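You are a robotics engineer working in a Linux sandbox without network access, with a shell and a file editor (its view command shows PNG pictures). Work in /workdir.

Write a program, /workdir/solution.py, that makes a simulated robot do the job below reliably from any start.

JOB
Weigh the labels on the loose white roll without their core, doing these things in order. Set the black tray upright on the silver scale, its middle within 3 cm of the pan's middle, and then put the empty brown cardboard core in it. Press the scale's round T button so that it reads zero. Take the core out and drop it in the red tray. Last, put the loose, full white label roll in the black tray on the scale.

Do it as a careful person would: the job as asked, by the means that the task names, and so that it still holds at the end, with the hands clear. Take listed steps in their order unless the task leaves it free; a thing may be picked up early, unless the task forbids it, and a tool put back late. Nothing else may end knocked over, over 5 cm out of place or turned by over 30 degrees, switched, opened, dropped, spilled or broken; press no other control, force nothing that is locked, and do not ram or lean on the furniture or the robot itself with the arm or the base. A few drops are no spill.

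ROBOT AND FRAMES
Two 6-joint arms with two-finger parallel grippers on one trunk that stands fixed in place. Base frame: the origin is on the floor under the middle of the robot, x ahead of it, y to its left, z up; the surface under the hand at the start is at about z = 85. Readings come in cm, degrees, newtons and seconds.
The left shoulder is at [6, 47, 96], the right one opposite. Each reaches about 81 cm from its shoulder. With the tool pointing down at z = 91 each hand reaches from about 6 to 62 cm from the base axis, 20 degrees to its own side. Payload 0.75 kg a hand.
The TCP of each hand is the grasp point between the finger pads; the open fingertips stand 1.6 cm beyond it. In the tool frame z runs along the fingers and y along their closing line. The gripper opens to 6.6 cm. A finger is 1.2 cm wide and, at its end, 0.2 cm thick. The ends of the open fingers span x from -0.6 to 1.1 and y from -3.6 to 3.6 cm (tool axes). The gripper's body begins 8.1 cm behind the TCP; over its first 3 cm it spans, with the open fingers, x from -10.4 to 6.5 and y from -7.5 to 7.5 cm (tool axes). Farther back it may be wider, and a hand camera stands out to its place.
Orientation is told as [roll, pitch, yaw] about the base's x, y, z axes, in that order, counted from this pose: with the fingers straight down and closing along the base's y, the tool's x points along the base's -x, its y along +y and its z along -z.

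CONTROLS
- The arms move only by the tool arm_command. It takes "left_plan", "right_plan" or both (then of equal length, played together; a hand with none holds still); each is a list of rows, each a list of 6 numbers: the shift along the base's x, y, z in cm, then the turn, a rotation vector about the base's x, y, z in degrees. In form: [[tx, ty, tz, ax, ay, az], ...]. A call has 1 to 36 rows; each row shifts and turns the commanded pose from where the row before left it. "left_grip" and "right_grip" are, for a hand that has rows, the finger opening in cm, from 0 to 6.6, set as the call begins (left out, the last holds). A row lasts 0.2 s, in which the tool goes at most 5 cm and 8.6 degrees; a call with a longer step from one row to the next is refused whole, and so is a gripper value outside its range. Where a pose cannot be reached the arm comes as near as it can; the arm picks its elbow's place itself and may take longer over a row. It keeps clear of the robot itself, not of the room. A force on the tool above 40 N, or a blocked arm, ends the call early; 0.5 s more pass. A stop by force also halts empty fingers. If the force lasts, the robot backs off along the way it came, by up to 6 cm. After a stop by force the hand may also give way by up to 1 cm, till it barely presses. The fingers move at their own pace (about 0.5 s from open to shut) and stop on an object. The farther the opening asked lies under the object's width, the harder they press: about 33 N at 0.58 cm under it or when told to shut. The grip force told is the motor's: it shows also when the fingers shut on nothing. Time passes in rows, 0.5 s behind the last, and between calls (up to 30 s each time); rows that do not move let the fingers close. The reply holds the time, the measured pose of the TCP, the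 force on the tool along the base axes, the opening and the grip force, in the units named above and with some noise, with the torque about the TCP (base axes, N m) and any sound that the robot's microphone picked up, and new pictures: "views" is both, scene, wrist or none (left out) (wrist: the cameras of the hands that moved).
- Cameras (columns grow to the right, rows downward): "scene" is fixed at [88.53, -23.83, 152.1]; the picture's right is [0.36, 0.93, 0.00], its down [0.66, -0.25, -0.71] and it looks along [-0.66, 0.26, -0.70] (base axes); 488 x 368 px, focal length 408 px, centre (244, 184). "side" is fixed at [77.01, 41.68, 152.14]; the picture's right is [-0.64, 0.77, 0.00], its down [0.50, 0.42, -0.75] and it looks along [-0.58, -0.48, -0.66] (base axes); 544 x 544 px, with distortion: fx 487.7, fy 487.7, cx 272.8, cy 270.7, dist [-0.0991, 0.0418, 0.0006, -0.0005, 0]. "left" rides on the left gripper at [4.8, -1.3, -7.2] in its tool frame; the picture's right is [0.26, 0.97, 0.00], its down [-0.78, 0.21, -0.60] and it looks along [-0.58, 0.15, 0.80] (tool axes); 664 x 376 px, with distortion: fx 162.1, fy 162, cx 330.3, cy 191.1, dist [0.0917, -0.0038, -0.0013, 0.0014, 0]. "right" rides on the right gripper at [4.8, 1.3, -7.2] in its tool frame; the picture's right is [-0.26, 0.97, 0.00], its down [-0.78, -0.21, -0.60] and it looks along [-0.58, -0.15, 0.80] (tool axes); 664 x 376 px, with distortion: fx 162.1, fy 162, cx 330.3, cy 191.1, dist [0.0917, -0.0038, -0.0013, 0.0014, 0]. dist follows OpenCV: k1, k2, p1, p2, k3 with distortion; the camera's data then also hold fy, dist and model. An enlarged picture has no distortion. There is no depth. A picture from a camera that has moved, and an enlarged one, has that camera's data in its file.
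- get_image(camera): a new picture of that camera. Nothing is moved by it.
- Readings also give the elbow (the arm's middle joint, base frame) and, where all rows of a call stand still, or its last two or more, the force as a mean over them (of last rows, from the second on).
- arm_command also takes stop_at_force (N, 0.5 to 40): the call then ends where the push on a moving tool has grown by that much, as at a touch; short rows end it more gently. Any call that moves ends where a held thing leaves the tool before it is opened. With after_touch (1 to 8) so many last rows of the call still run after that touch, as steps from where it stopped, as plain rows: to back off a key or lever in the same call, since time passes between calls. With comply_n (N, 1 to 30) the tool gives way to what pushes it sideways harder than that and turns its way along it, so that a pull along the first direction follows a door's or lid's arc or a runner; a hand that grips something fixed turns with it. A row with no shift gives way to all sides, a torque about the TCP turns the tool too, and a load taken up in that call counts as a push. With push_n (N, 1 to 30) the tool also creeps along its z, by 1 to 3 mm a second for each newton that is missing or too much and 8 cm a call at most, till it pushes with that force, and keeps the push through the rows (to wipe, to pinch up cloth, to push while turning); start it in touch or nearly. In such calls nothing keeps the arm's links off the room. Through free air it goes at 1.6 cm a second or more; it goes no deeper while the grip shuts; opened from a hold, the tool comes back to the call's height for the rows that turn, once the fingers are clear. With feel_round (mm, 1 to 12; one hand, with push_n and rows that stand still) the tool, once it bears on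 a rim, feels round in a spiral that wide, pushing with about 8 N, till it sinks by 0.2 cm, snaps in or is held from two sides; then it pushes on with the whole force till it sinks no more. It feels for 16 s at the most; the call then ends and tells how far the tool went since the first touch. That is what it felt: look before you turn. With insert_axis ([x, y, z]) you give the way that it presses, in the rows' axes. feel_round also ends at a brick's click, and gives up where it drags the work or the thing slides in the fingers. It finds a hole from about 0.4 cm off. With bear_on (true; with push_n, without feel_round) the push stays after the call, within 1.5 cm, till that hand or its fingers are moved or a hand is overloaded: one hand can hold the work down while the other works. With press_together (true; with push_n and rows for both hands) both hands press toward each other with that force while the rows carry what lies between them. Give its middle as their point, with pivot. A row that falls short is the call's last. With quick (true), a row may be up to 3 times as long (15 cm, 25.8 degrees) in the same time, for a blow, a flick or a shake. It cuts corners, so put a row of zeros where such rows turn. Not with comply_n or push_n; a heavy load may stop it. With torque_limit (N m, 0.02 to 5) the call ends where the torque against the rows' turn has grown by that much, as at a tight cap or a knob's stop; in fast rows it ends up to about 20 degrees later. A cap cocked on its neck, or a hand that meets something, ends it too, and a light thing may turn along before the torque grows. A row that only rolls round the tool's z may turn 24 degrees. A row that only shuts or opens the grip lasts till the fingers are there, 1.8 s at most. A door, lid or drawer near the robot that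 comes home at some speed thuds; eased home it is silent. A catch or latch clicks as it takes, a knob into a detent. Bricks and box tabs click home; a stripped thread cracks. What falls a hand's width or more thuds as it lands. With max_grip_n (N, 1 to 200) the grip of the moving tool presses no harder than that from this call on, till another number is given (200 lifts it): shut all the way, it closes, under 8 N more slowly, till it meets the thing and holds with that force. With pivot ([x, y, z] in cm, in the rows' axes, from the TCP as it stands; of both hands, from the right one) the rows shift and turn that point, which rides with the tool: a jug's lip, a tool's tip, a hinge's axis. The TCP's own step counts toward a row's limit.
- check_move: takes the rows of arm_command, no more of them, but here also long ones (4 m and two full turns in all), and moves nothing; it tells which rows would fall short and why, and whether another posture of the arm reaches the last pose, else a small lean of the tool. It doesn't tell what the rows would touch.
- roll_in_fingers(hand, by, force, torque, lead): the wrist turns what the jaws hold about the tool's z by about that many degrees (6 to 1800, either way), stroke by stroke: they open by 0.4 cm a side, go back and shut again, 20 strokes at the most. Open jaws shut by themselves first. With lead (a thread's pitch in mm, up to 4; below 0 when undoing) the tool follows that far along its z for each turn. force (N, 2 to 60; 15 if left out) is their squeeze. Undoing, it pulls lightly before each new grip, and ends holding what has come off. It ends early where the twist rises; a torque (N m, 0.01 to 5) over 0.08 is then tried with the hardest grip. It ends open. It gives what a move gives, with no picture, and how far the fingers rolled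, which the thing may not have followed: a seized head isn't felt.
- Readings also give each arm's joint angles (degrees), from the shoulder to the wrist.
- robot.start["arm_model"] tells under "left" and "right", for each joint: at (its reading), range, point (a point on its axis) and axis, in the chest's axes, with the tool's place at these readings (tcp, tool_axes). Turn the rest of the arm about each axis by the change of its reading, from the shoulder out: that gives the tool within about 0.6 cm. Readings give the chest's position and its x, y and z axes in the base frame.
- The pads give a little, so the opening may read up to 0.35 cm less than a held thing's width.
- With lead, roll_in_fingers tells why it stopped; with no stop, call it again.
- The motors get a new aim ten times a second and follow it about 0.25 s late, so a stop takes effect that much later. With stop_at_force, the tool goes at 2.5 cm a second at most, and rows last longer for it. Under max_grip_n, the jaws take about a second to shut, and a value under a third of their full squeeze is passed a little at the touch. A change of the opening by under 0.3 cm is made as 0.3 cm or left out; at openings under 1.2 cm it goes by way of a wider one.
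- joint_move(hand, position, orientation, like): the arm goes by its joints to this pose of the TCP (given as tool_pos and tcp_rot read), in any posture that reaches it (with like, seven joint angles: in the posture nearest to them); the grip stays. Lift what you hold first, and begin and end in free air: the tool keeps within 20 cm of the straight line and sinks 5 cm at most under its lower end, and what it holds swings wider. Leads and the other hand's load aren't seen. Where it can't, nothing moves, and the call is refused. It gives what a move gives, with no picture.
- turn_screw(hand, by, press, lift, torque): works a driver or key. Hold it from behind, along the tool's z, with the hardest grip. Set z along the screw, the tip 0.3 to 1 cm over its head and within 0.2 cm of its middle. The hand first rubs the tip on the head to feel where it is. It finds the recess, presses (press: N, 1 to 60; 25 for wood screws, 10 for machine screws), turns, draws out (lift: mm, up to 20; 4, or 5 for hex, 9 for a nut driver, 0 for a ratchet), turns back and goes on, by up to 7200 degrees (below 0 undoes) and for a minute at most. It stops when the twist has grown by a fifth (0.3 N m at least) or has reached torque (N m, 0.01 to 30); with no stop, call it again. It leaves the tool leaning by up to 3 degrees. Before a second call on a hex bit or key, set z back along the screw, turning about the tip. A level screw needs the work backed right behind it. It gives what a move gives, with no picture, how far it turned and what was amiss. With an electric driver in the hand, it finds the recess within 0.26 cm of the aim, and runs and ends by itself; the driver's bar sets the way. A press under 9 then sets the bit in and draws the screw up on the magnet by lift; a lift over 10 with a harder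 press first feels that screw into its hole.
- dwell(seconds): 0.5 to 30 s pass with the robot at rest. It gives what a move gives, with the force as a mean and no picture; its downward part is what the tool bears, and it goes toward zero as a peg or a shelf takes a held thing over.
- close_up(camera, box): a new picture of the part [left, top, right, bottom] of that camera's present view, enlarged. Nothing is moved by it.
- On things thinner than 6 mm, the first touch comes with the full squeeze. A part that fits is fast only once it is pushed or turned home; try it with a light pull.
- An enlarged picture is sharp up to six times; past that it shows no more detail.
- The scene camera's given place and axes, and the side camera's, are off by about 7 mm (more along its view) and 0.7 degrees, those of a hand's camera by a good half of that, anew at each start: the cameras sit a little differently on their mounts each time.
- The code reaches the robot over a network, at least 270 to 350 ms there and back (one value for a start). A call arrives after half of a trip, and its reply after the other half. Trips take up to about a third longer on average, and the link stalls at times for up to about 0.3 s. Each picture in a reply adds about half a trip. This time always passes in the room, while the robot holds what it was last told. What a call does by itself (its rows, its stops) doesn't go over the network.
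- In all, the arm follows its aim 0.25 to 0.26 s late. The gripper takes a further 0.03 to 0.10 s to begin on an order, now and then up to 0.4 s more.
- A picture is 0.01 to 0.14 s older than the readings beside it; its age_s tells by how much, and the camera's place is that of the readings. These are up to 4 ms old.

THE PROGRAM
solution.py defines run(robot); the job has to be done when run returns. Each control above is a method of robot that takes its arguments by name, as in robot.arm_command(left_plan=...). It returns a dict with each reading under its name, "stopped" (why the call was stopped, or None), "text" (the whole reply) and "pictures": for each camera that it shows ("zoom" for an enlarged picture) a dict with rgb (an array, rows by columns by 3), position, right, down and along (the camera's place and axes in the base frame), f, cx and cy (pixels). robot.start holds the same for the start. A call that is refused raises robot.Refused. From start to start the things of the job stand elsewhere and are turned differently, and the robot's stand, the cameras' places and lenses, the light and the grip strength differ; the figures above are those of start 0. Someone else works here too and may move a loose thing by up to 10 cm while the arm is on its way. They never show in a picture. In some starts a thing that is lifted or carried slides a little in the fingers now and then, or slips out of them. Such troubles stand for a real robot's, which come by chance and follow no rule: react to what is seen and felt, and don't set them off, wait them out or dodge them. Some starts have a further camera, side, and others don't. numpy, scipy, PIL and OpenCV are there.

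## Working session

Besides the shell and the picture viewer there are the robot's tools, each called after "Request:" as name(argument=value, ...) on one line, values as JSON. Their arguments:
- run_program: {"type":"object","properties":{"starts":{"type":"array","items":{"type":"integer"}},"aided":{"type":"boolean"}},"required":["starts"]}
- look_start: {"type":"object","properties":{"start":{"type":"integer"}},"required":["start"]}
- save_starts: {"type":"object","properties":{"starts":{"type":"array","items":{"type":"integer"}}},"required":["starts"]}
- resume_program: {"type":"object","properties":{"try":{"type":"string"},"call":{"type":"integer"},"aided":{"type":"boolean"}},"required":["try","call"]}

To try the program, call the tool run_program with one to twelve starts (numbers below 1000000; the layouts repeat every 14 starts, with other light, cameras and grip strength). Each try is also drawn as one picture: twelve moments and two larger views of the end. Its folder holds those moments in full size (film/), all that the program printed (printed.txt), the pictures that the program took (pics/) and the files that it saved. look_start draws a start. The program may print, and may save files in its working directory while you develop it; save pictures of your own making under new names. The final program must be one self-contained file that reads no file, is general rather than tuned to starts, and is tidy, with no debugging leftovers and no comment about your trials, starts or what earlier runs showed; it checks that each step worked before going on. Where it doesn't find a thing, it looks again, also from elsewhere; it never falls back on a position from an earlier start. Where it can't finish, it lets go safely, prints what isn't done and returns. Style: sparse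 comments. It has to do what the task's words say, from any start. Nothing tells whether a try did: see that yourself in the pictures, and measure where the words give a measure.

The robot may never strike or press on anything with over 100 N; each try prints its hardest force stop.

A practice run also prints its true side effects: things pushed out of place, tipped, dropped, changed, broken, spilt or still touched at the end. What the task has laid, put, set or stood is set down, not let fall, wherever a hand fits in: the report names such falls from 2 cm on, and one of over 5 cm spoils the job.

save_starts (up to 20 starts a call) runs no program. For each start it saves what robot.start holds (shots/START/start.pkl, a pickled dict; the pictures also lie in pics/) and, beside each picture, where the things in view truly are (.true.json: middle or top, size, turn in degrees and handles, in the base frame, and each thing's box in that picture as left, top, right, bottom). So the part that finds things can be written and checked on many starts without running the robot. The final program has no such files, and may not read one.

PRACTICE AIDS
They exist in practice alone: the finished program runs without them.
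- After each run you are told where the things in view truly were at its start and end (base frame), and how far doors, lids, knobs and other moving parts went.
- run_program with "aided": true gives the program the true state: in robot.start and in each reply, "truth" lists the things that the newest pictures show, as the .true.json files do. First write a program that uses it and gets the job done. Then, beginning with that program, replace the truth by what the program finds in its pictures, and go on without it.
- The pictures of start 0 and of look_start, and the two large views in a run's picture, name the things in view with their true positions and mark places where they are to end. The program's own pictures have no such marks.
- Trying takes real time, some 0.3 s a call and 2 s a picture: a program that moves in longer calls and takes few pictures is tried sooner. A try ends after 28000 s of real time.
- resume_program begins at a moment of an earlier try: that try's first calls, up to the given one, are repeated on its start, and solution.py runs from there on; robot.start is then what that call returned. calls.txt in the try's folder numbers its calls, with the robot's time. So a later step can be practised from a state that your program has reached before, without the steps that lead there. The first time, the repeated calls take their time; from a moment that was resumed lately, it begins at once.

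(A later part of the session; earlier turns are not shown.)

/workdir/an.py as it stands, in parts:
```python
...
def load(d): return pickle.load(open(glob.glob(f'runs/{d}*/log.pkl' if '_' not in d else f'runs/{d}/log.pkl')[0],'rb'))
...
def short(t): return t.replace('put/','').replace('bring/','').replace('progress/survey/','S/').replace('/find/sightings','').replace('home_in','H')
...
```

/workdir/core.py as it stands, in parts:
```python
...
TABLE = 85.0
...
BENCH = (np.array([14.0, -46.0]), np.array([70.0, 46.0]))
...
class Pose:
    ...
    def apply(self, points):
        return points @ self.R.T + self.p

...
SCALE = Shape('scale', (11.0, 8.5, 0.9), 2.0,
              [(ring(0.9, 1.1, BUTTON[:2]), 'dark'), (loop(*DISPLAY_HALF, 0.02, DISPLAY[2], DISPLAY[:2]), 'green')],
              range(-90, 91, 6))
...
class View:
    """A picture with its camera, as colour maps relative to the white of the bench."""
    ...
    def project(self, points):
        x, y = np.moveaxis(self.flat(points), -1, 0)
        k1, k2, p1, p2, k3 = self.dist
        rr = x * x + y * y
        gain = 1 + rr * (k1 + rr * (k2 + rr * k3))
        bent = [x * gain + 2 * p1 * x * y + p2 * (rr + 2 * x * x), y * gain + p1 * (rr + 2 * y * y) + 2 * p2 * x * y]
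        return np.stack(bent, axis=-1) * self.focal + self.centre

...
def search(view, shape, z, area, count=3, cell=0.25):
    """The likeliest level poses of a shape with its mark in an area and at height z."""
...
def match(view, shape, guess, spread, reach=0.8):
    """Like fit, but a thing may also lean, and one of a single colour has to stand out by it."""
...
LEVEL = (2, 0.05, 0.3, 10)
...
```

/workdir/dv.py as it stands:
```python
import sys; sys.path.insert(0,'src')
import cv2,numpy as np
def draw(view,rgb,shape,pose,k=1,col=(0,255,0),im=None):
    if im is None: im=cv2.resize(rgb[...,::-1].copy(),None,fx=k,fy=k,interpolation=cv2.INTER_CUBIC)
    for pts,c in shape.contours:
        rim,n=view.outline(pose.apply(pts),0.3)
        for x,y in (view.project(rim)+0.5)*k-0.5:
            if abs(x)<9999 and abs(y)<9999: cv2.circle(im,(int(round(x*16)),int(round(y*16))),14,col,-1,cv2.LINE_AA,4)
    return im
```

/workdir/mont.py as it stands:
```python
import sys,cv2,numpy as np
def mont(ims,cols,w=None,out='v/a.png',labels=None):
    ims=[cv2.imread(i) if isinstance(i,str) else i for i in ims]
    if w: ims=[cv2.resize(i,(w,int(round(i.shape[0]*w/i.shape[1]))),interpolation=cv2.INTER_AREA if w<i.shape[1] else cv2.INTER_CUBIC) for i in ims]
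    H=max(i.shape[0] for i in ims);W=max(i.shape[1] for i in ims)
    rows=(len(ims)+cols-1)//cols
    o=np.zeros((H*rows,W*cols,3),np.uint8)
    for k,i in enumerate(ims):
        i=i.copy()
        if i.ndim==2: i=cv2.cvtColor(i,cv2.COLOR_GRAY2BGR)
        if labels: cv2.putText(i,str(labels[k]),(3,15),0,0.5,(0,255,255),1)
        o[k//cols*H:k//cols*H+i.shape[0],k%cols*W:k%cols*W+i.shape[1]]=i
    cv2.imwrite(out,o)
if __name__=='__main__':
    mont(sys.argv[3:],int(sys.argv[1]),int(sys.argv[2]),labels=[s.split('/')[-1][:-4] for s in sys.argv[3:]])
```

```bash
cd /workdir; grep -n -i "push_n\|click" runs/022_start202/calls.txt | cut -c1-400; sed -n 95,135p runs/022_start202/calls.txt | cut -c1-220
```

```text
95 119.2 s arm_command
96 119.5 s get_image
97 120.1 s get_image
98 120.7 s close_up
99 123.4 s arm_command
100 126.6 s arm_command
101 127.6 s arm_command
102 129.8 s arm_command
103 130.8 s arm_command
104 132.4 s arm_command
105 133.5 s arm_command
106 134.0 s get_image
107 134.6 s get_image
108 136.1 s arm_command
109 137.1 s arm_command
110 138.5 s arm_command
111 139.5 s arm_command
112 141.9 s arm_command
113 143.6 s arm_command
114 145.2 s arm_command
115 147.8 s arm_command
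116 148.3 s get_image
117 148.8 s get_image
118 149.4 s close_up
119 151.7 s arm_command
120 155.5 s arm_command
121 156.5 s arm_command
122 158.9 s arm_command
123 159.9 s arm_command
124 161.5 s arm_command
125 162.6 s arm_command
126 163.1 s get_image
127 164.3 s arm_command
128 165.9 s arm_command
129 166.9 s arm_command
130 168.2 s arm_command
131 171.6 s arm_command
132 173.2 s arm_command
133 176.8 s arm_command
134 177.9 s arm_command
135 178.2 s get_image
```

```bash
cd /workdir; ls runs/022_start202/pics/*.png | xargs -n1 basename | tr '\n' ' '; echo; cat ed.py | head -30; cat build.sh; cat an.py
```

```text
000_left.png 000_right.png 000_scene.png 000_side.png 003_right.png 005_left.png 006_scene.png 007_zoom.png 008_side.png 009_zoom.png 010_scene.png 011_zoom.png 012_zoom.png 013_zoom.png 014_side.png 015_zoom.png 016_scene.png 017_side.png 018_zoom.png 019_zoom.png 020_zoom.png 024_left.png 027_left.png 030_left.png 031_scene.png 033_left.png 035_left.png 043_scene.png 044_side.png 045_zoom.png 046_zoom.png 047_zoom.png 048_zoom.png 049_zoom.png 050_zoom.png 051_zoom.png 052_zoom.png 054_zoom.png 055_zoom.png 056_zoom.png 057_zoom.png 058_zoom.png 059_zoom.png 060_zoom.png 061_zoom.png 072_scene.png 073_side.png 074_zoom.png 075_zoom.png 076_zoom.png 077_zoom.png 078_zoom.png 082_right.png 085_right.png 087_right.png 088_scene.png 089_side.png 090_right.png 092_right.png 098_scene.png 099_side.png 100_right.png 111_scene.png 112_side.png 113_zoom.png 117_right.png 119_right.png 121_right.png 123_scene.png 124_side.png 126_right.png 134_scene.png 135_side.png 136_zoom.png 139_right.png 142_right.png 144_right.png 145_scene.png 146_right.png 148_right.png 155_scene.png 156_side.png 157_right.png 165_scene.png 166_side.png 167_zoom.png 170_right.png 173_right.png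 175_right.png 176_scene.png 177_right.png 180_right.png 185_scene.png 186_side.png 187_right.png 195_scene.png 196_side.png 197_zoom.png 198_zoom.png 199_zoom.png 200_zoom.png 201_zoom.png 
def sub(f,*pairs):
    s=open('/workdir/src/'+f).read()
    for a,b in zip(pairs[::2],pairs[1::2]):
        assert s.count(a)==1,(s.count(a),a)
        s=s.replace(a,b)
    open('/workdir/src/'+f,'w').write(s)
def between(f,a,b,new):
    s=open('/workdir/src/'+f).read(); i=s.index(a); j=s.index(b,i) if b else len(s)
    open('/workdir/src/'+f,'w').write(s[:i]+new+s[j:])
#!/bin/bash
cd /workdir
cat src/a_vision.py src/b_motion.py src/c_bench.py src/d_job.py > core.py
if [ "$1" = final ]; then cp core.py solution.py
elif [ "$1" = drop ]; then (cat core.py; echo "DROP_STEPS, DROP_SEED = ($2,), ${3:-0}"; cat src/y_drop.py src/z_debug.py) > solution.py
else cat core.py src/z_debug.py > solution.py; fi
python3 -c "import solution" && wc -l solution.py
import sys,pickle,glob
from core import *
from dv import draw
from mont import mont
np.set_printoptions(precision=2,suppress=True,linewidth=200)
SH={s.name:s for s in (TRAY,BIN,CORE,ROLL,SCALE)}
def load(d): return pickle.load(open(glob.glob(f'runs/{d}*/log.pkl' if '_' not in d else f'runs/{d}/log.pkl')[0],'rb'))
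def picture(L,pid):
    p=dict(L[pid[0]]['pictures'][pid[1]]); p['rgb']=cv2.imdecode(p['rgb'],1); return p
def view(L,f):
    p=picture(L,f['pic']); v=View(p,f['white'],f['eye']-p['position'])
    v.maps['open']=np.unpackbits(f['open'])[:v.size.prod()].reshape(v.size[::-1]).astype(np.float32); return v,p
def short(t): return t.replace('put/','').replace('bring/','').replace('progress/survey/','S/').replace('/find/sightings','').replace('home_in','H')
def fits(L,sel=lambda i,f:True,show=True,pr=True,cols=6,w=330,out='v/a.png'):
    ims=[];lab=[]
    for i,f in enumerate(L):
        if f['kind']!='fit' or f['shape'] not in SH or not sel(i,f): continue
        p=Pose(*f['pose']); e=p.p-np.array(f['T']['centre']) if f['T'] else p.p
        if pr: print(i,f"t{f['clock']:.0f}",short(f['tag']),f['pic'][1],f['shape'],f"{f['share']:.2f}",e,f'tilt {p.tilt:.0f}')
        if show:
            v,pic=view(L,f); k=3 if f['pic'][1] in('scene','side') else 1
            im=draw(v,pic['rgb'],SH[f['shape']],p,k)
            if k==3:
                c=np.clip((v.project(p.apply(BUTTON) if f['shape']=='scale' else p.p)*3).astype(int),[220,160],v.size*3-[220,160]); im=im[c[1]-160:c[1]+160,c[0]-220:c[0]+220]
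            elif f['pic'][1]!='zoom': im=im[0:320,110:550]
            else: im=cv2.resize(im,None,fx=320/max(im.shape[0],im.shape[1]*320/440),fy=320/max(im.shape[0],im.shape[1]*320/440)); im=cv2.copyMakeBorder(im,0,320-im.shape[0],0,max(0,440-im.shape[1]),0)
            ims.append(im); lab.append(f"{i} {f['share']:.2f}")
    if ims: mont(ims,cols,w,out=out,labels=lab)
def moves(L,a=0,b=1e9):
    for i,f in enumerate(L):
        if f['kind']=='moved' and a<=f['clock']<=b:
            g=Pose(*f['goal']); e=g.step_to(Pose(*f['b']))
            print(i,f"t{f['clock']:.0f}",f['arm'][0],short(f['tag']),'d',(g.p-f['a'][0]).round(1),'err',e[:3],f'{np.linalg.norm(e[3:]):.1f}',f['slack'][0].round(1)[1:],f['slack'][1].round(1)[1:])
def calls(L,t0,t1,hand,names=('empty label core',)):
    for i,f in enumerate(L):
        if 'args' in f and 'clock' in f and t0<f['clock']<t1 and f['kind']=='arm_command':
            print(i,'t%.0f'%f['clock'],short(f['tag']).replace('/_move/move',''),np.array(f[hand+'_tool_pos']),f[hand+'_finger_gap'],f[hand+'_gripper_force'],np.array(f[hand+'_force']),*[(f['T'][n]['centre'],f['T'][n].get('tilt')) for n in names])
def best(L,shape,t0,t1,near=1e9):
    b={}
    for i,f in enumerate(L):
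        if f['kind']=='fit' and f['shape']==shape and t0<f['clock']<t1 and f['T'] and np.linalg.norm(f['pose'][0]-f['T']['centre'])<near:
            if f['pic'] not in b or f['share']>L[b[f['pic']]]['share']: b[f['pic']]=i
    return sorted(b.values())
def multi(items,cols=4,w=400,pr=True):
    """items: (L, indices)"""
    M=[]
    for L,ix in items:
        for i in ix:
            f=dict(L[i]); M.append((L,i))
    ims=[]
    for L,i in M:
        fits(L,lambda j,f:j==i,pr=pr,cols=1,w=w,out='v/_t.png'); ims.append(cv2.imread('v/_t.png'))
    h=max(m.shape[0] for m in ims); ims=[cv2.copyMakeBorder(m,0,h-m.shape[0],0,0,0) for m in ims]
    ims+=[0*ims[0]]*(-len(ims)%cols)
    cv2.imwrite('v/a.png',np.vstack([np.hstack(ims[k:k+cols]) for k in range(0,len(ims),cols)]))
```

View /workdir/runs/022_start202/film.png

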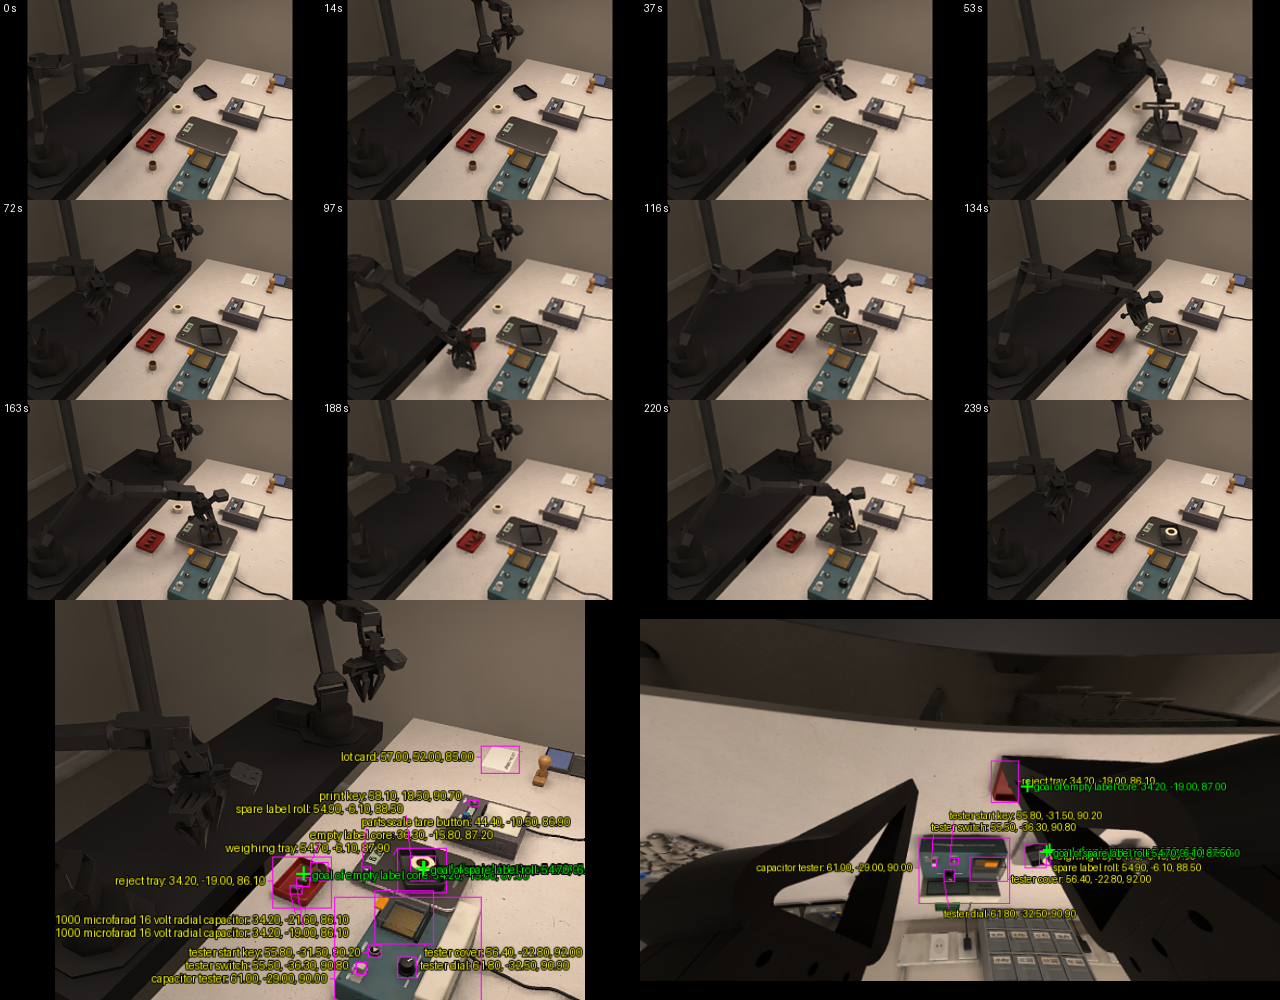

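```bash
cd /workdir; cat > t30.py <<'E'
import cv2,numpy as np
d='runs/022_start202/pics/'
ims=[]
for n in ['136_zoom','126_right','121_right','167_zoom','197_zoom','201_zoom']:
    im=cv2.imread(d+n+'.png'); print(n,im.shape)
    if 'right' in n: im=im[60:340,170:540]
    k=min(600/im.shape[1],450/im.shape[0]); im=cv2.resize(im,None,fx=k,fy=k)
    ims.append(cv2.copyMakeBorder(im,0,450-im.shape[0],0,600-im.shape[1],0))
cv2.imwrite('v/a.png',np.vstack([np.hstack(ims[:3]),np.hstack(ims[3:])]))
E
python3 t30.py
```

```text
136_zoom (368, 488, 3)
126_right (376, 664, 3)
121_right (376, 664, 3)
167_zoom (368, 488, 3)
197_zoom (368, 488, 3)
201_zoom (544, 544, 3)
```

View /workdir/v/a.png

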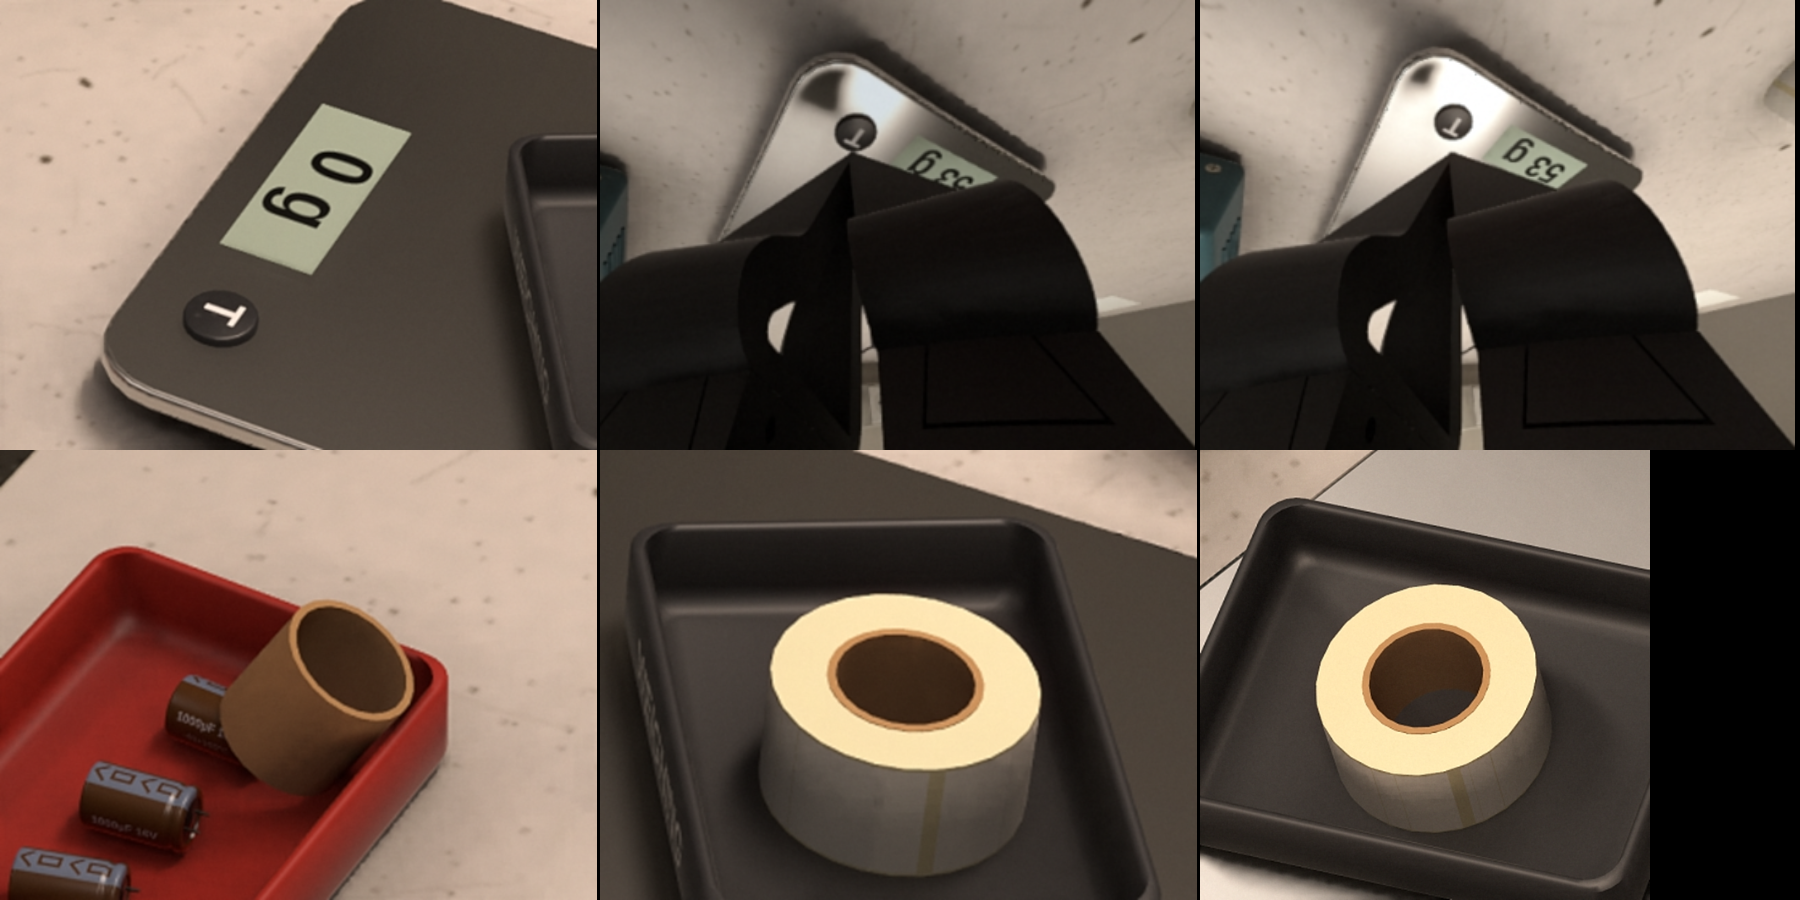

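```bash
cd /workdir; ./build.sh; cat t24.py; cat src/z_debug.py | head -80
```

```text
1058 solution.py
from an import *
o=[]
for d in sorted(glob.glob(f'runs/{sys.argv[1]}_*/log.pkl')):
    L=pickle.load(open(d,'rb'))
    for f in L:
        if f['kind']=='arm_command' and 'push_n' in f['args']:
            h='left' if 'left_plan' in f['args'] else 'right'
            R=turn('xyz',f[h+'_tcp_rot'])@DOWN
            o.append(f"{d[14:-8]}:{h[0]}{Pose(0,R).tilt:.0f}/{f['args']['push_n']}")
print(*o)


# ---- development logger ----
import pickle as _pk, sys as _sys, time as _time, traceback as _tb, os as _os
_LOG, _T, _CL = [], {}, [0.0]
_NAMES = {'black tray': 'weighing tray', 'red tray': 'reject tray', 'core': 'empty label core', 'label roll': 'spare label roll', 'scale': 'parts scale'}
np.set_printoptions(precision=2, suppress=True, linewidth=200)
def _stack():
    f, o = _sys._getframe(2), []
    while f and f.f_code.co_name != '_core_run':
        if f.f_globals is globals() and f.f_code.co_name not in ('send', '<lambda>', 'run', 'call', '<genexpr>', 'advance', '<listcomp>'): o.append(f.f_code.co_name)
        f = f.f_back
    return '/'.join(o[::-1])
def _keep(r):
    for t in r.get('truth', []) or []: _T[t['name']] = t
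    _CL[0] = r.get('clock', _CL[0])
    d = {k: v for k, v in r.items() if k not in ('pictures', 'truth')}
    d['pictures'] = {c: dict(p, rgb=cv2.imencode('.jpg', p['rgb'], [cv2.IMWRITE_JPEG_QUALITY, 96, cv2.IMWRITE_JPEG_SAMPLING_FACTOR, cv2.IMWRITE_JPEG_SAMPLING_FACTOR_444])[1]) for c, p in (r.get('pictures') or {}).items()}
    d['T'] = {n: _T[n] for n in _NAMES.values() if n in _T}
    return d
class _Proxy:
    def __init__(s, r):
        s._r = r; s.start = r.start; s.Refused = r.Refused; s.n = 0
        _LOG.append(dict(_keep(r.start), kind='start', tag='start', n=0))
    def __getattr__(s, name):
        def call(**k):
            tag = _stack(); s.n += 1
            r = getattr(s._r, name)(**k)
            for c, p in (r.get('pictures') or {}).items(): p['_id'] = (len(_LOG), c)
            _LOG.append(dict(_keep(r), kind=name, tag=tag, args=k, n=s.n))
            return r
        return call
_vi = View.__init__
def _view_init(self, picture, white=None, shift=0.0):
    _vi(self, picture, white, shift); self._id = picture.get('_id')
View.__init__ = _view_init
_fit = fit
def fit(view, shape, guess, spread, reach=0.8):
    p, s = _fit(view, shape, guess, spread, reach)
    _LOG.append(dict(kind='fit', tag=_stack(), shape=shape.name, guess=(guess.p, guess.R), pose=(p.p, p.R), share=s, pic=view._id, eye=view.eye, white=view.white, spread=spread, reach=reach,
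                     open=np.packbits(view.maps['open'] > 0.5), T=_T.get(_NAMES.get(shape.name)), clock=_CL[0]))
    return p, s
_mv = Arm.move
def _move(self, *stops, pace=2.5, looseness=1.0):
    a, s0 = self.pose, self.slack.copy()
    try: _mv(self, *stops, pace=pace, looseness=looseness)
    finally: _LOG.append(dict(kind='moved', tag=_stack(), arm=self.name, a=(a.p, a.R), goal=(stops[-1].p, stops[-1].R), b=(self.pose.p, self.pose.R), slack=(s0, self.slack.copy()), pace=pace, clock=_CL[0]))
Arm.move = _move
_pl = Job.plan
def _plan(self, shape, goal):
    c = _pl(self, shape, goal); t = as_gripped(shape, self.bench.things[shape]) @ c[1]
    print('  plan', shape.name, c[0].name, 'az %.0f lean %.0f twist %.0f' % (bearing(t.R[:, 2]), t.tilt, c[2]), 'tilt %.0f' % self.bench.things[shape].tilt, 'off', self.bench.offset, 't', _CL[0])
    return c
Job.plan = _plan
_core_run = run
def run(robot):
    t0 = _time.process_time()
    try: _core_run(_Proxy(robot))
    except Exception: print(_tb.format_exc()[-500:])
    finally:
        print('cpu %.0f clock %.0f calls %d' % (_time.process_time() - t0, _CL[0], sum('args' in r for r in _LOG)))
        _pk.dump(_LOG, open('log.pkl', 'wb'))
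```

Request:
run_program(starts=[202], aided=true)

```text
start 202: the program ran to its end; ended at 239 s after 175 calls; force stops 0; side effects: none; picture: runs/023_start202/film.png
truly, at the start (base frame, cm): weighing tray middle [40.2, 25.4, 86.1], turned -34.0 degrees; parts scale pan top [54.8, -5.0, 86.8], turned -90.0 degrees; empty label core middle [41.6, -30.4, 86.3], turned -34.0 degrees; parts scale tare button middle [44.4, -10.5, 86.9], slid to -0.0 (shut 0.0, open 0.2); reject tray middle [34.0, -19.0, 86.1], turned -90.0 degrees; spare label roll middle [34.3, 5.6, 86.3], turned -70.0 degrees; 1000 microfarad 16 volt radial capacitor middle [34.0, -21.6, 86.0], turned 16.0 degrees; 1000 microfarad 16 volt radial capacitor middle [34.0, -19.0, 86.0], turned 8.0 degrees; 1000 microfarad 16 volt radial capacitor middle [34.0, -16.4, 86.0], turned 0.0 degrees; tester cover middle [56.4, -22.8, 92.0], turned to -0.0 degrees (shut 0.0, open 100.0); tester start key middle [55.8, -31.5, 90.2], slid to -0.0 (shut 0.0, open 0.2); tester switch middle [55.5, -36.3, 90.8], slid to 0.0 (shut 0.0, open 1.4); parts scale middle [53.0, -5.0, 85.9], turned -90.0 degrees; tester dial middle [61.8, -32.5, 90.9], turned to 0.0 degrees (shut 0.0, open 120.0); capacitor tester middle [61.0, -29.0, 90.0], turned -90.0 degrees; printer switch middle [58.3, 11.7, 91.3], slid to 0.0 (shut 0.0, open 1.4)
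truly, at the end (base frame, cm): weighing tray middle [54.6, -6.3, 87.9], turned -61.0 degrees; parts scale pan top [54.8, -5.0, 86.8], turned -90.0 degrees; empty label core middle [36.3, -15.3, 86.7], turned -35.0 degrees; parts scale tare button middle [44.4, -10.5, 86.9], slid to -0.0 (shut 0.0, open 0.2); reject tray middle [34.0, -19.0, 86.1], turned -90.0 degrees; spare label roll middle [54.8, -6.6, 88.5], turned -74.0 degrees; 1000 microfarad 16 volt radial capacitor middle [34.0, -21.6, 86.0], turned 16.0 degrees; 1000 microfarad 16 volt radial capacitor middle [34.0, -19.0, 86.0], turned 8.0 degrees; 1000 microfarad 16 volt radial capacitor middle [33.9, -16.4, 86.0], turned 0.0 degrees; tester switch middle [55.5, -36.3, 90.8], slid to 0.0 (shut 0.0, open 1.4); tester start key middle [55.8, -31.5, 90.2], slid to -0.0 (shut 0.0, open 0.2); tester cover middle [56.4, -22.8, 92.0], turned to -0.0 degrees (shut 0.0, open 100.0); print key middle [58.1, 18.5, 90.7], slid to -0.0 (shut 0.0, open 0.2); tester dial middle [61.8, -32.5, 90.9], turned to 0.0 degrees (shut 0.0, open 120.0); capacitor tester middle [61.0, -29.0, 90.0], turned -90.0 degrees; lot card middle [57.0, 52.0, 85.0], turned -90.0 degrees
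truly, parts that move: parts scale tare button slides from 0 (shut) to 2 (open) mm: -0 at the start, -0 to 2 on the way, -0 at the end; tester cover turns from 0 (shut) to 100 (open) degrees: -0 at the start, -0 to -0 on the way, -0 at the end; tester start key slides from 0 (shut) to 2 (open) mm: -0 at the start, -0 to -0 on the way, -0 at the end; tester switch slides from 0 (shut) to 14 (open) mm: 0 at the start, 0 to 0 on the way, 0 at the end; tester dial turns from 0 (shut) to 120 (open) degrees: 0 at the start, 0 to 0 on the way, 0 at the end; printer switch slides from 0 (shut) to 14 (open) mm: 0 at the start, 0 to 0 on the way, 0 at the end; print key slides from 0 (shut) to 2 (open) mm: -0 at the start, -0 to -0 on the way, -0 at the end; printer lid turns from 0 (shut) to 100 (open) degrees: -0 at the start, -0 to -0 on the way, -0 at the end
Next: set the black tray on the scale
  plan black tray left az -33 lean 48 twist -27 tilt 0 off [0. 0. 0.] t 6.5
Next: put the core in the black tray
  plan core right az 30 lean 28 twist 10 tilt 0 off [-1.75  0.42 -0.31] t 73.0
Next: zero the scale
Next: drop the core in the red tray
  plan core right az 45 lean 28 twist -5 tilt 0 off [-0.25  1.49 -0.23] t 147.3
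Next: put the label roll in the black tray
  plan label roll right az 45 lean 28 twist -5 tilt 0 off [-0.07  1.07  0.06] t 191.6
Done: the scale shows the weight of the labels without their core.
cpu 19 clock 233 calls 175
```

```bash
cd /workdir; cat > t31.py <<'E'
from an import *
L=load(sys.argv[1])
ix=[i for i,f in enumerate(L) if f['kind']=='arm_command' and 'push_n' in f['args']]
for i in ix:
    h='left' if 'left_plan' in L[i]['args'] else 'right'
    for j in range(i-12,i+4):
        f=L[j]
        if f['kind']=='arm_command':
            print(j,'t%.1f'%f['clock'],short(f['tag']).replace('/_move/move',''),np.array(f[h+'_tool_pos']),np.array(f[h+'_force']),f.get('heard'),f['stopped'])
    print(L[i]['text'][:900])
E
python3 t31.py 023_start202; sed -n 108,118p runs/022_start202/calls.txt; ls runs/022_start202/film; for n in 117 119 121 126; do python3 -c "
import json;d=json.load(open('runs/022_start202/pics/${n}_right.json'));print({k:d[k] for k in d if k in ('position','along')})"; done
```

```text
275 t134.0 tare/H/view/picture [ 44.09 -11.06  91.67] [1.9 1.3 6.8] None None
281 t136.6 tare/H/settle [ 44.21 -10.68  90.63] [3.3 2.4 6.9] None None
283 t137.6 tare/H/view/picture [ 44.2  -10.68  90.58] [2.5 1.7 6.5] None None
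285 t139.1 tare/H/settle [ 44.39 -10.45  89.28] [2.7 2.1 6.1] None None
287 t141.5 tare [ 44.42 -10.38  88.67] [-0.8 -1.3  9.8] click None
288 t143.1 withdraw/park [ 43.91 -10.94  91.07] [ 1.9  1.4 -9.9] None None
290 t144.7 withdraw/park [ 42.62 -12.42  99.14] [-0.5  0.3 -9.1] None None
clock: 141.5
left_tool_pos: [23.8, 33.42, 104.03]
left_tcp_rot: [1.1, -4.9, -20.2]
left_force: [1.1, -1.6, 0.3]
left_mean force: [1.23, -1.1, -0.17]
left_torque: [-0.01, 0.05, -0.04]
left_finger_gap: 2.19
left_gripper_force: 0.1
left_joint angles: [39.7, -28.5, 0.0, 120.9, -2.7, 83.4, 19.8]
left_elbow: [-1.02, 52.78, 125.2]
right_tool_pos: [44.42, -10.38, 88.67]
right_tcp_rot: [-0.1, -19.2, 49.6]
right_force: [-0.8, -1.3, 9.8]
right_mean force: [2.2, 1.47, 9.78]
right_torque: [-0.23, 0.28, -0.02]
right_finger_gap: 0.0
right_gripper_force: 25.9
right_joint angles: [42.8, 27.6, 0.0, 86.5, 3.0, 46.9, -8.5]
right_elbow: [20.11, -33.99, 119.79]
right joints allow a turn about the tool's z of: [180.0, -160.0]
chest position: [-0.02, 0.02, 96.0]
chest axes: [[1.0, 0.0, 0.0002], [0.0, 1.0, 0.0], [-0.0002, 0.0, 1.0]]
heard: click
108 136.1 s arm_command
109 137.1 s arm_command
110 138.5 s arm_command
111 139.5 s arm_command
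112 141.9 s arm_command
113 143.6 s arm_command
114 145.2 s arm_command
115 147.8 s arm_command
116 148.3 s get_image
117 148.8 s get_image
118 149.4 s close_up
00_0s.png
01_14s.png
02_37s.png
03_53s.png
04_72s.png
05_97s.png
06_116s.png
07_134s.png
08_163s.png
09_188s.png
10_220s.png
11_239s.png
{'position': [37.38, -15.7, 107.26], 'along': [0.649, 0.4329, -0.6257]}
{'position': [38.41, -16.1, 100.5], 'along': [0.621, 0.4906, -0.6113]}
{'position': [38.67, -15.34, 97.22], 'along': [0.6309, 0.5032, -0.5906]}
{'position': [38.79, -15.16, 95.89], 'along': [0.6367, 0.5116, -0.5769]}
```

```bash
cd /workdir; cat > t30.py <<'E'
import cv2,numpy as np
d='runs/022_start202/pics/'
ims=[]
for n in ['139_right','187_right','195_scene','196_side']:
    im=cv2.imread(d+n+'.png')
    if 'right' in n: im=im[0:260,150:500]
    elif 'scene' in n: im=im[200:290,260:380]
    else: im=im[170:330,120:330]
    k=min(600/im.shape[1],450/im.shape[0]); im=cv2.resize(im,None,fx=k,fy=k,interpolation=cv2.INTER_CUBIC)
    ims.append(cv2.copyMakeBorder(im,0,450-im.shape[0],0,600-im.shape[1],0))
cv2.imwrite('v/a.png',np.vstack([np.hstack(ims[:2]),np.hstack(ims[2:])]))
E
python3 t30.py
```

```text
(no output)
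```

View /workdir/v/a.png

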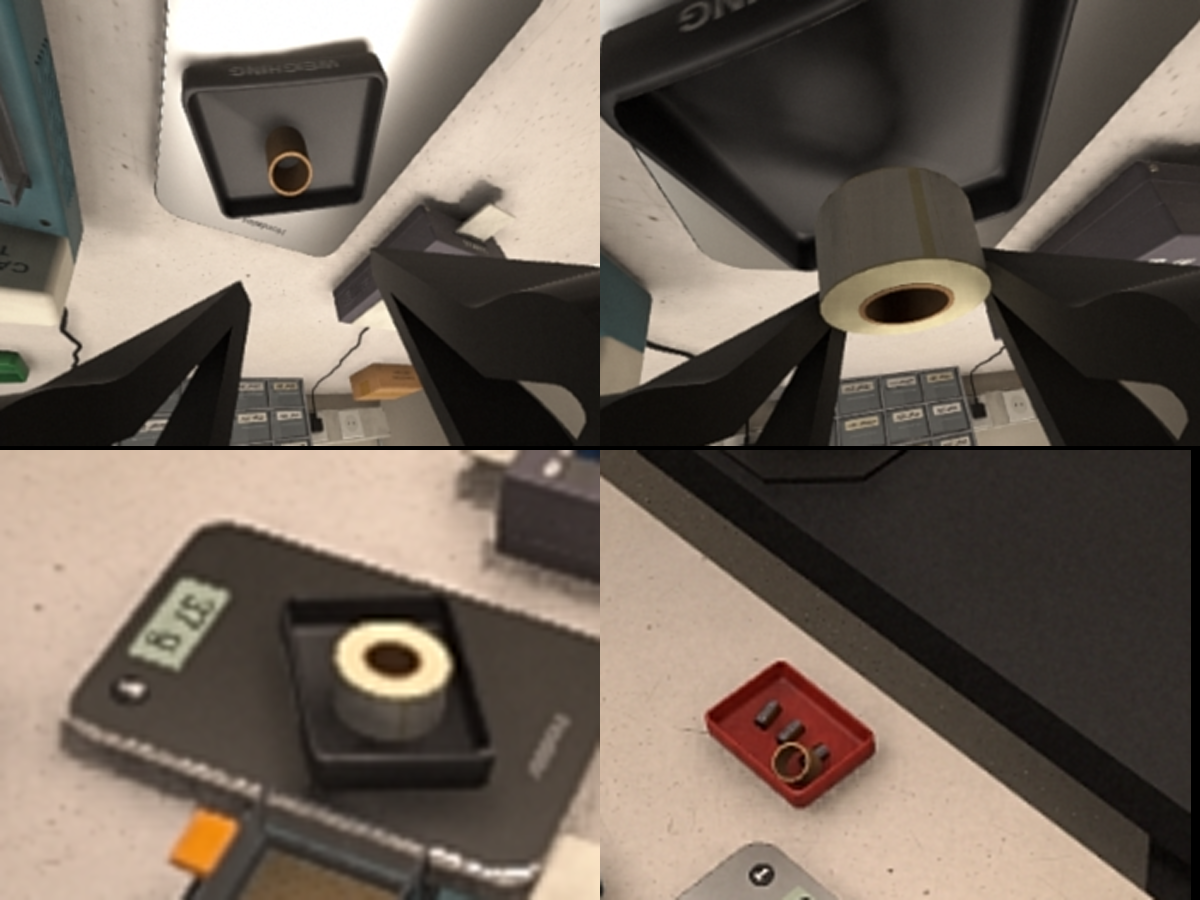

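```bash
cd /workdir; ./build.sh final; cmp solution.py final_v2.py && echo same; cat > t32.py <<'E'
import sys,glob,json,re
from core import *
from mont import mont
ims=[];lab=[]
for d in sorted(glob.glob(f'runs/{sys.argv[1]}_*')):
    fs=sorted(glob.glob(d+'/pics/*_scene.png'))
    f=fs[-1]; j=json.load(open(f[:-3]+'json'))
    pic={k:(np.array(v) if isinstance(v,list) else v) for k,v in j.items()}
    im=cv2.imread(f); pic['rgb']=im[...,::-1].copy()
    v=View(pic)
    s,g=max(search(v,SCALE,TABLE+SCALE.half[2],BENCH,8),key=lambda a:match(v,SCALE,a[1],LEVEL)[1])
    c=v.project(g.apply(np.array([-5.,-5,0]))).astype(int)
    crop=im[max(c[1]-48,0):c[1]+42,c[0]-85:c[0]+65]
    ims.append(cv2.resize(crop,(600,360),interpolation=cv2.INTER_LANCZOS4)); lab.append(d[14:])
mont(ims,3,600,out='v/a.png',labels=lab)
E
python3 t32.py 022
```

```text
996 solution.py
same
```

View /workdir/v/a.png

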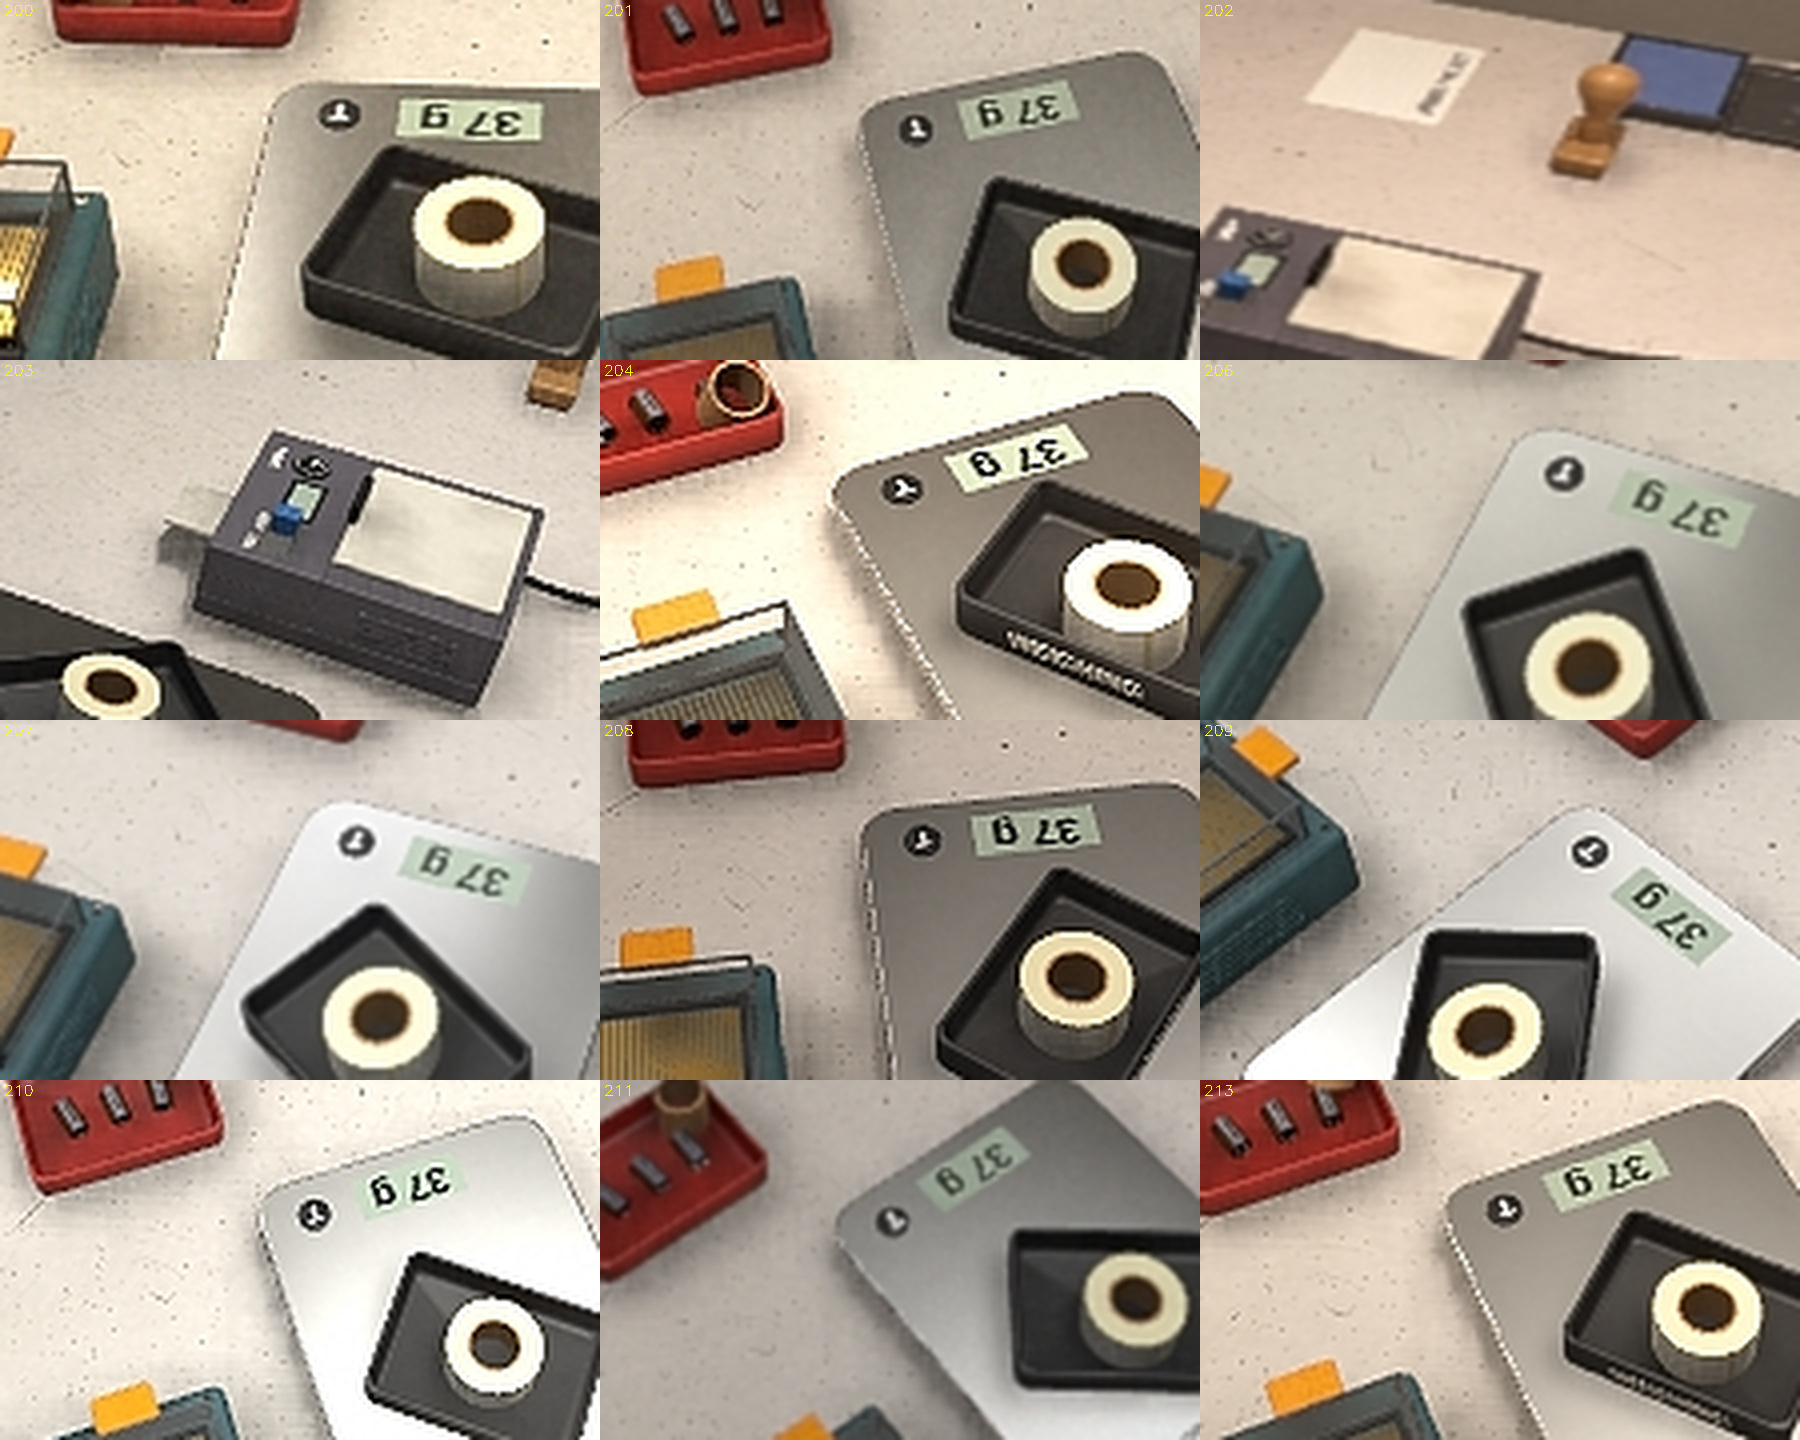

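```bash
cd /workdir; for s in 200 201 203 209 210 213; do echo "$s: $(tr '\n' '|' < runs/022_start$s/printed.txt | sed 's/Next: //g' | cut -c1-420)"; done; cat > t33.py <<'E'
import cv2,numpy as np,glob
from mont import mont
ims=[];lab=[]
f=sorted(glob.glob('runs/022_start203/pics/*_scene.png'))[-1]
im=cv2.imread(f); ims.append(cv2.resize(im[170:300,220:390],(680,520),interpolation=cv2.INTER_LANCZOS4)); lab.append('203 end')
mont(ims,1,680,out='v/a.png',labels=lab)
E
python3 t33.py
```

```text
200: set the black tray on the scale|put the core in the black tray|Trouble: the core is not where it was expected|put the core in the black tray|zero the scale|drop the core in the red tray|put the label roll in the black tray|Done: the scale shows the weight of the labels without their core.|
201: set the black tray on the scale|put the core in the black tray|zero the scale|drop the core in the red tray|put the label roll in the black tray|Trouble: stopped in row 1 (left hand): the held thing left the tool; the commanded pose is now the measured one|put the label roll in the black tray|Done: the scale shows the weight of the labels without their core.|
203: set the black tray on the scale|put the core in the black tray|Trouble: the core is not where it was expected|put the core in the black tray|zero the scale|drop the core in the red tray|put the label roll in the black tray|Done: the scale shows the weight of the labels without their core.|
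209: set the black tray on the scale|Trouble: the black tray is not where it was expected|set the black tray on the scale|put the core in the black tray|Trouble: stopped in row 1 (right hand): the force on the tool passed its limit at 40 N (the readings are from after the stop); the commanded pose is now the measured one|zero the scale|drop the core in the red tray|put the label roll in the black tray|Done: the scale show
210: set the black tray on the scale|put the core in the black tray|Trouble: the core is not where it was expected|put the core in the black tray|zero the scale|drop the core in the red tray|put the label roll in the black tray|Done: the scale shows the weight of the labels without their core.|
213: set the black tray on the scale|put the core in the black tray|Trouble: the core is not where it was expected|put the core in the black tray|zero the scale|drop the core in the red tray|put the label roll in the black tray|Done: the scale shows the weight of the labels without their core.|
```

View /workdir/v/a.png

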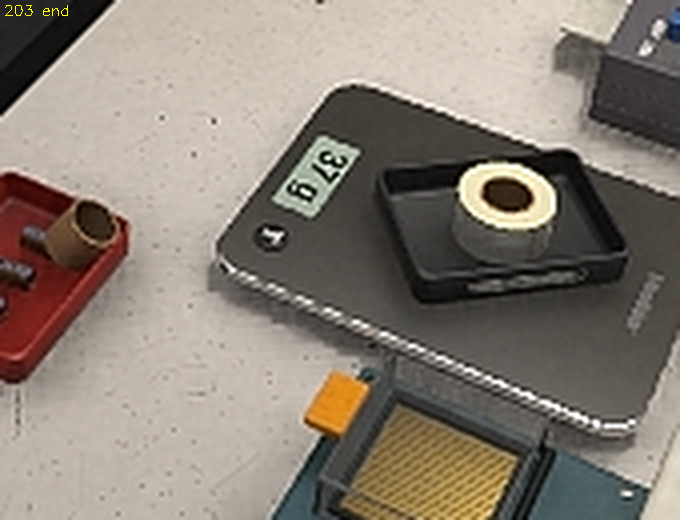

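```bash
cd /workdir; cat > t33.py <<'E'
import cv2,numpy as np,glob
from mont import mont
ims=[];lab=[]
for s,ks in ((200,(3,4,5)),(203,(3,4,5)),(209,(1,2,3)),(210,(3,4,5)),(213,(3,4,5))):
    fs=sorted(glob.glob(f'runs/022_start{s}/pics/*_scene.png'))
    print(s,[f.split('/')[-1][:3] for f in fs])
    ks=(3,4) if s==209 else (5,6,7)
    ks=(0,)+ks+((5,) if s==209 else ())
    for k in ks:
        ims.append(cv2.imread(fs[k])); lab.append(f'{s} {fs[k][-13:-10]}')
mont(ims,4,420,out='v/a.png',labels=lab)
E
python3 t33.py
```

```text
200 ['000', '006', '010', '016', '029', '040', '051', '065', '076', '088', '099', '111', '120', '132', '141', '150', '163', '171', '180']
203 ['000', '010', '014', '020', '034', '045', '055', '074', '086', '097', '107', '119', '129', '140', '149', '159', '170', '179', '190']
209 ['000', '006', '010', '014', '031', '046', '056', '084', '097', '109', '119', '133', '142', '152', '164', '173', '184', '194', '204']
210 ['000', '006', '010', '014', '027', '037', '050', '064', '075', '087', '098', '110', '119', '130', '139', '148', '159', '167', '178']
213 ['000', '006', '010', '014', '027', '036', '064', '078', '089', '099', '109', '121', '131', '142', '152', '161', '172', '180', '191']
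```

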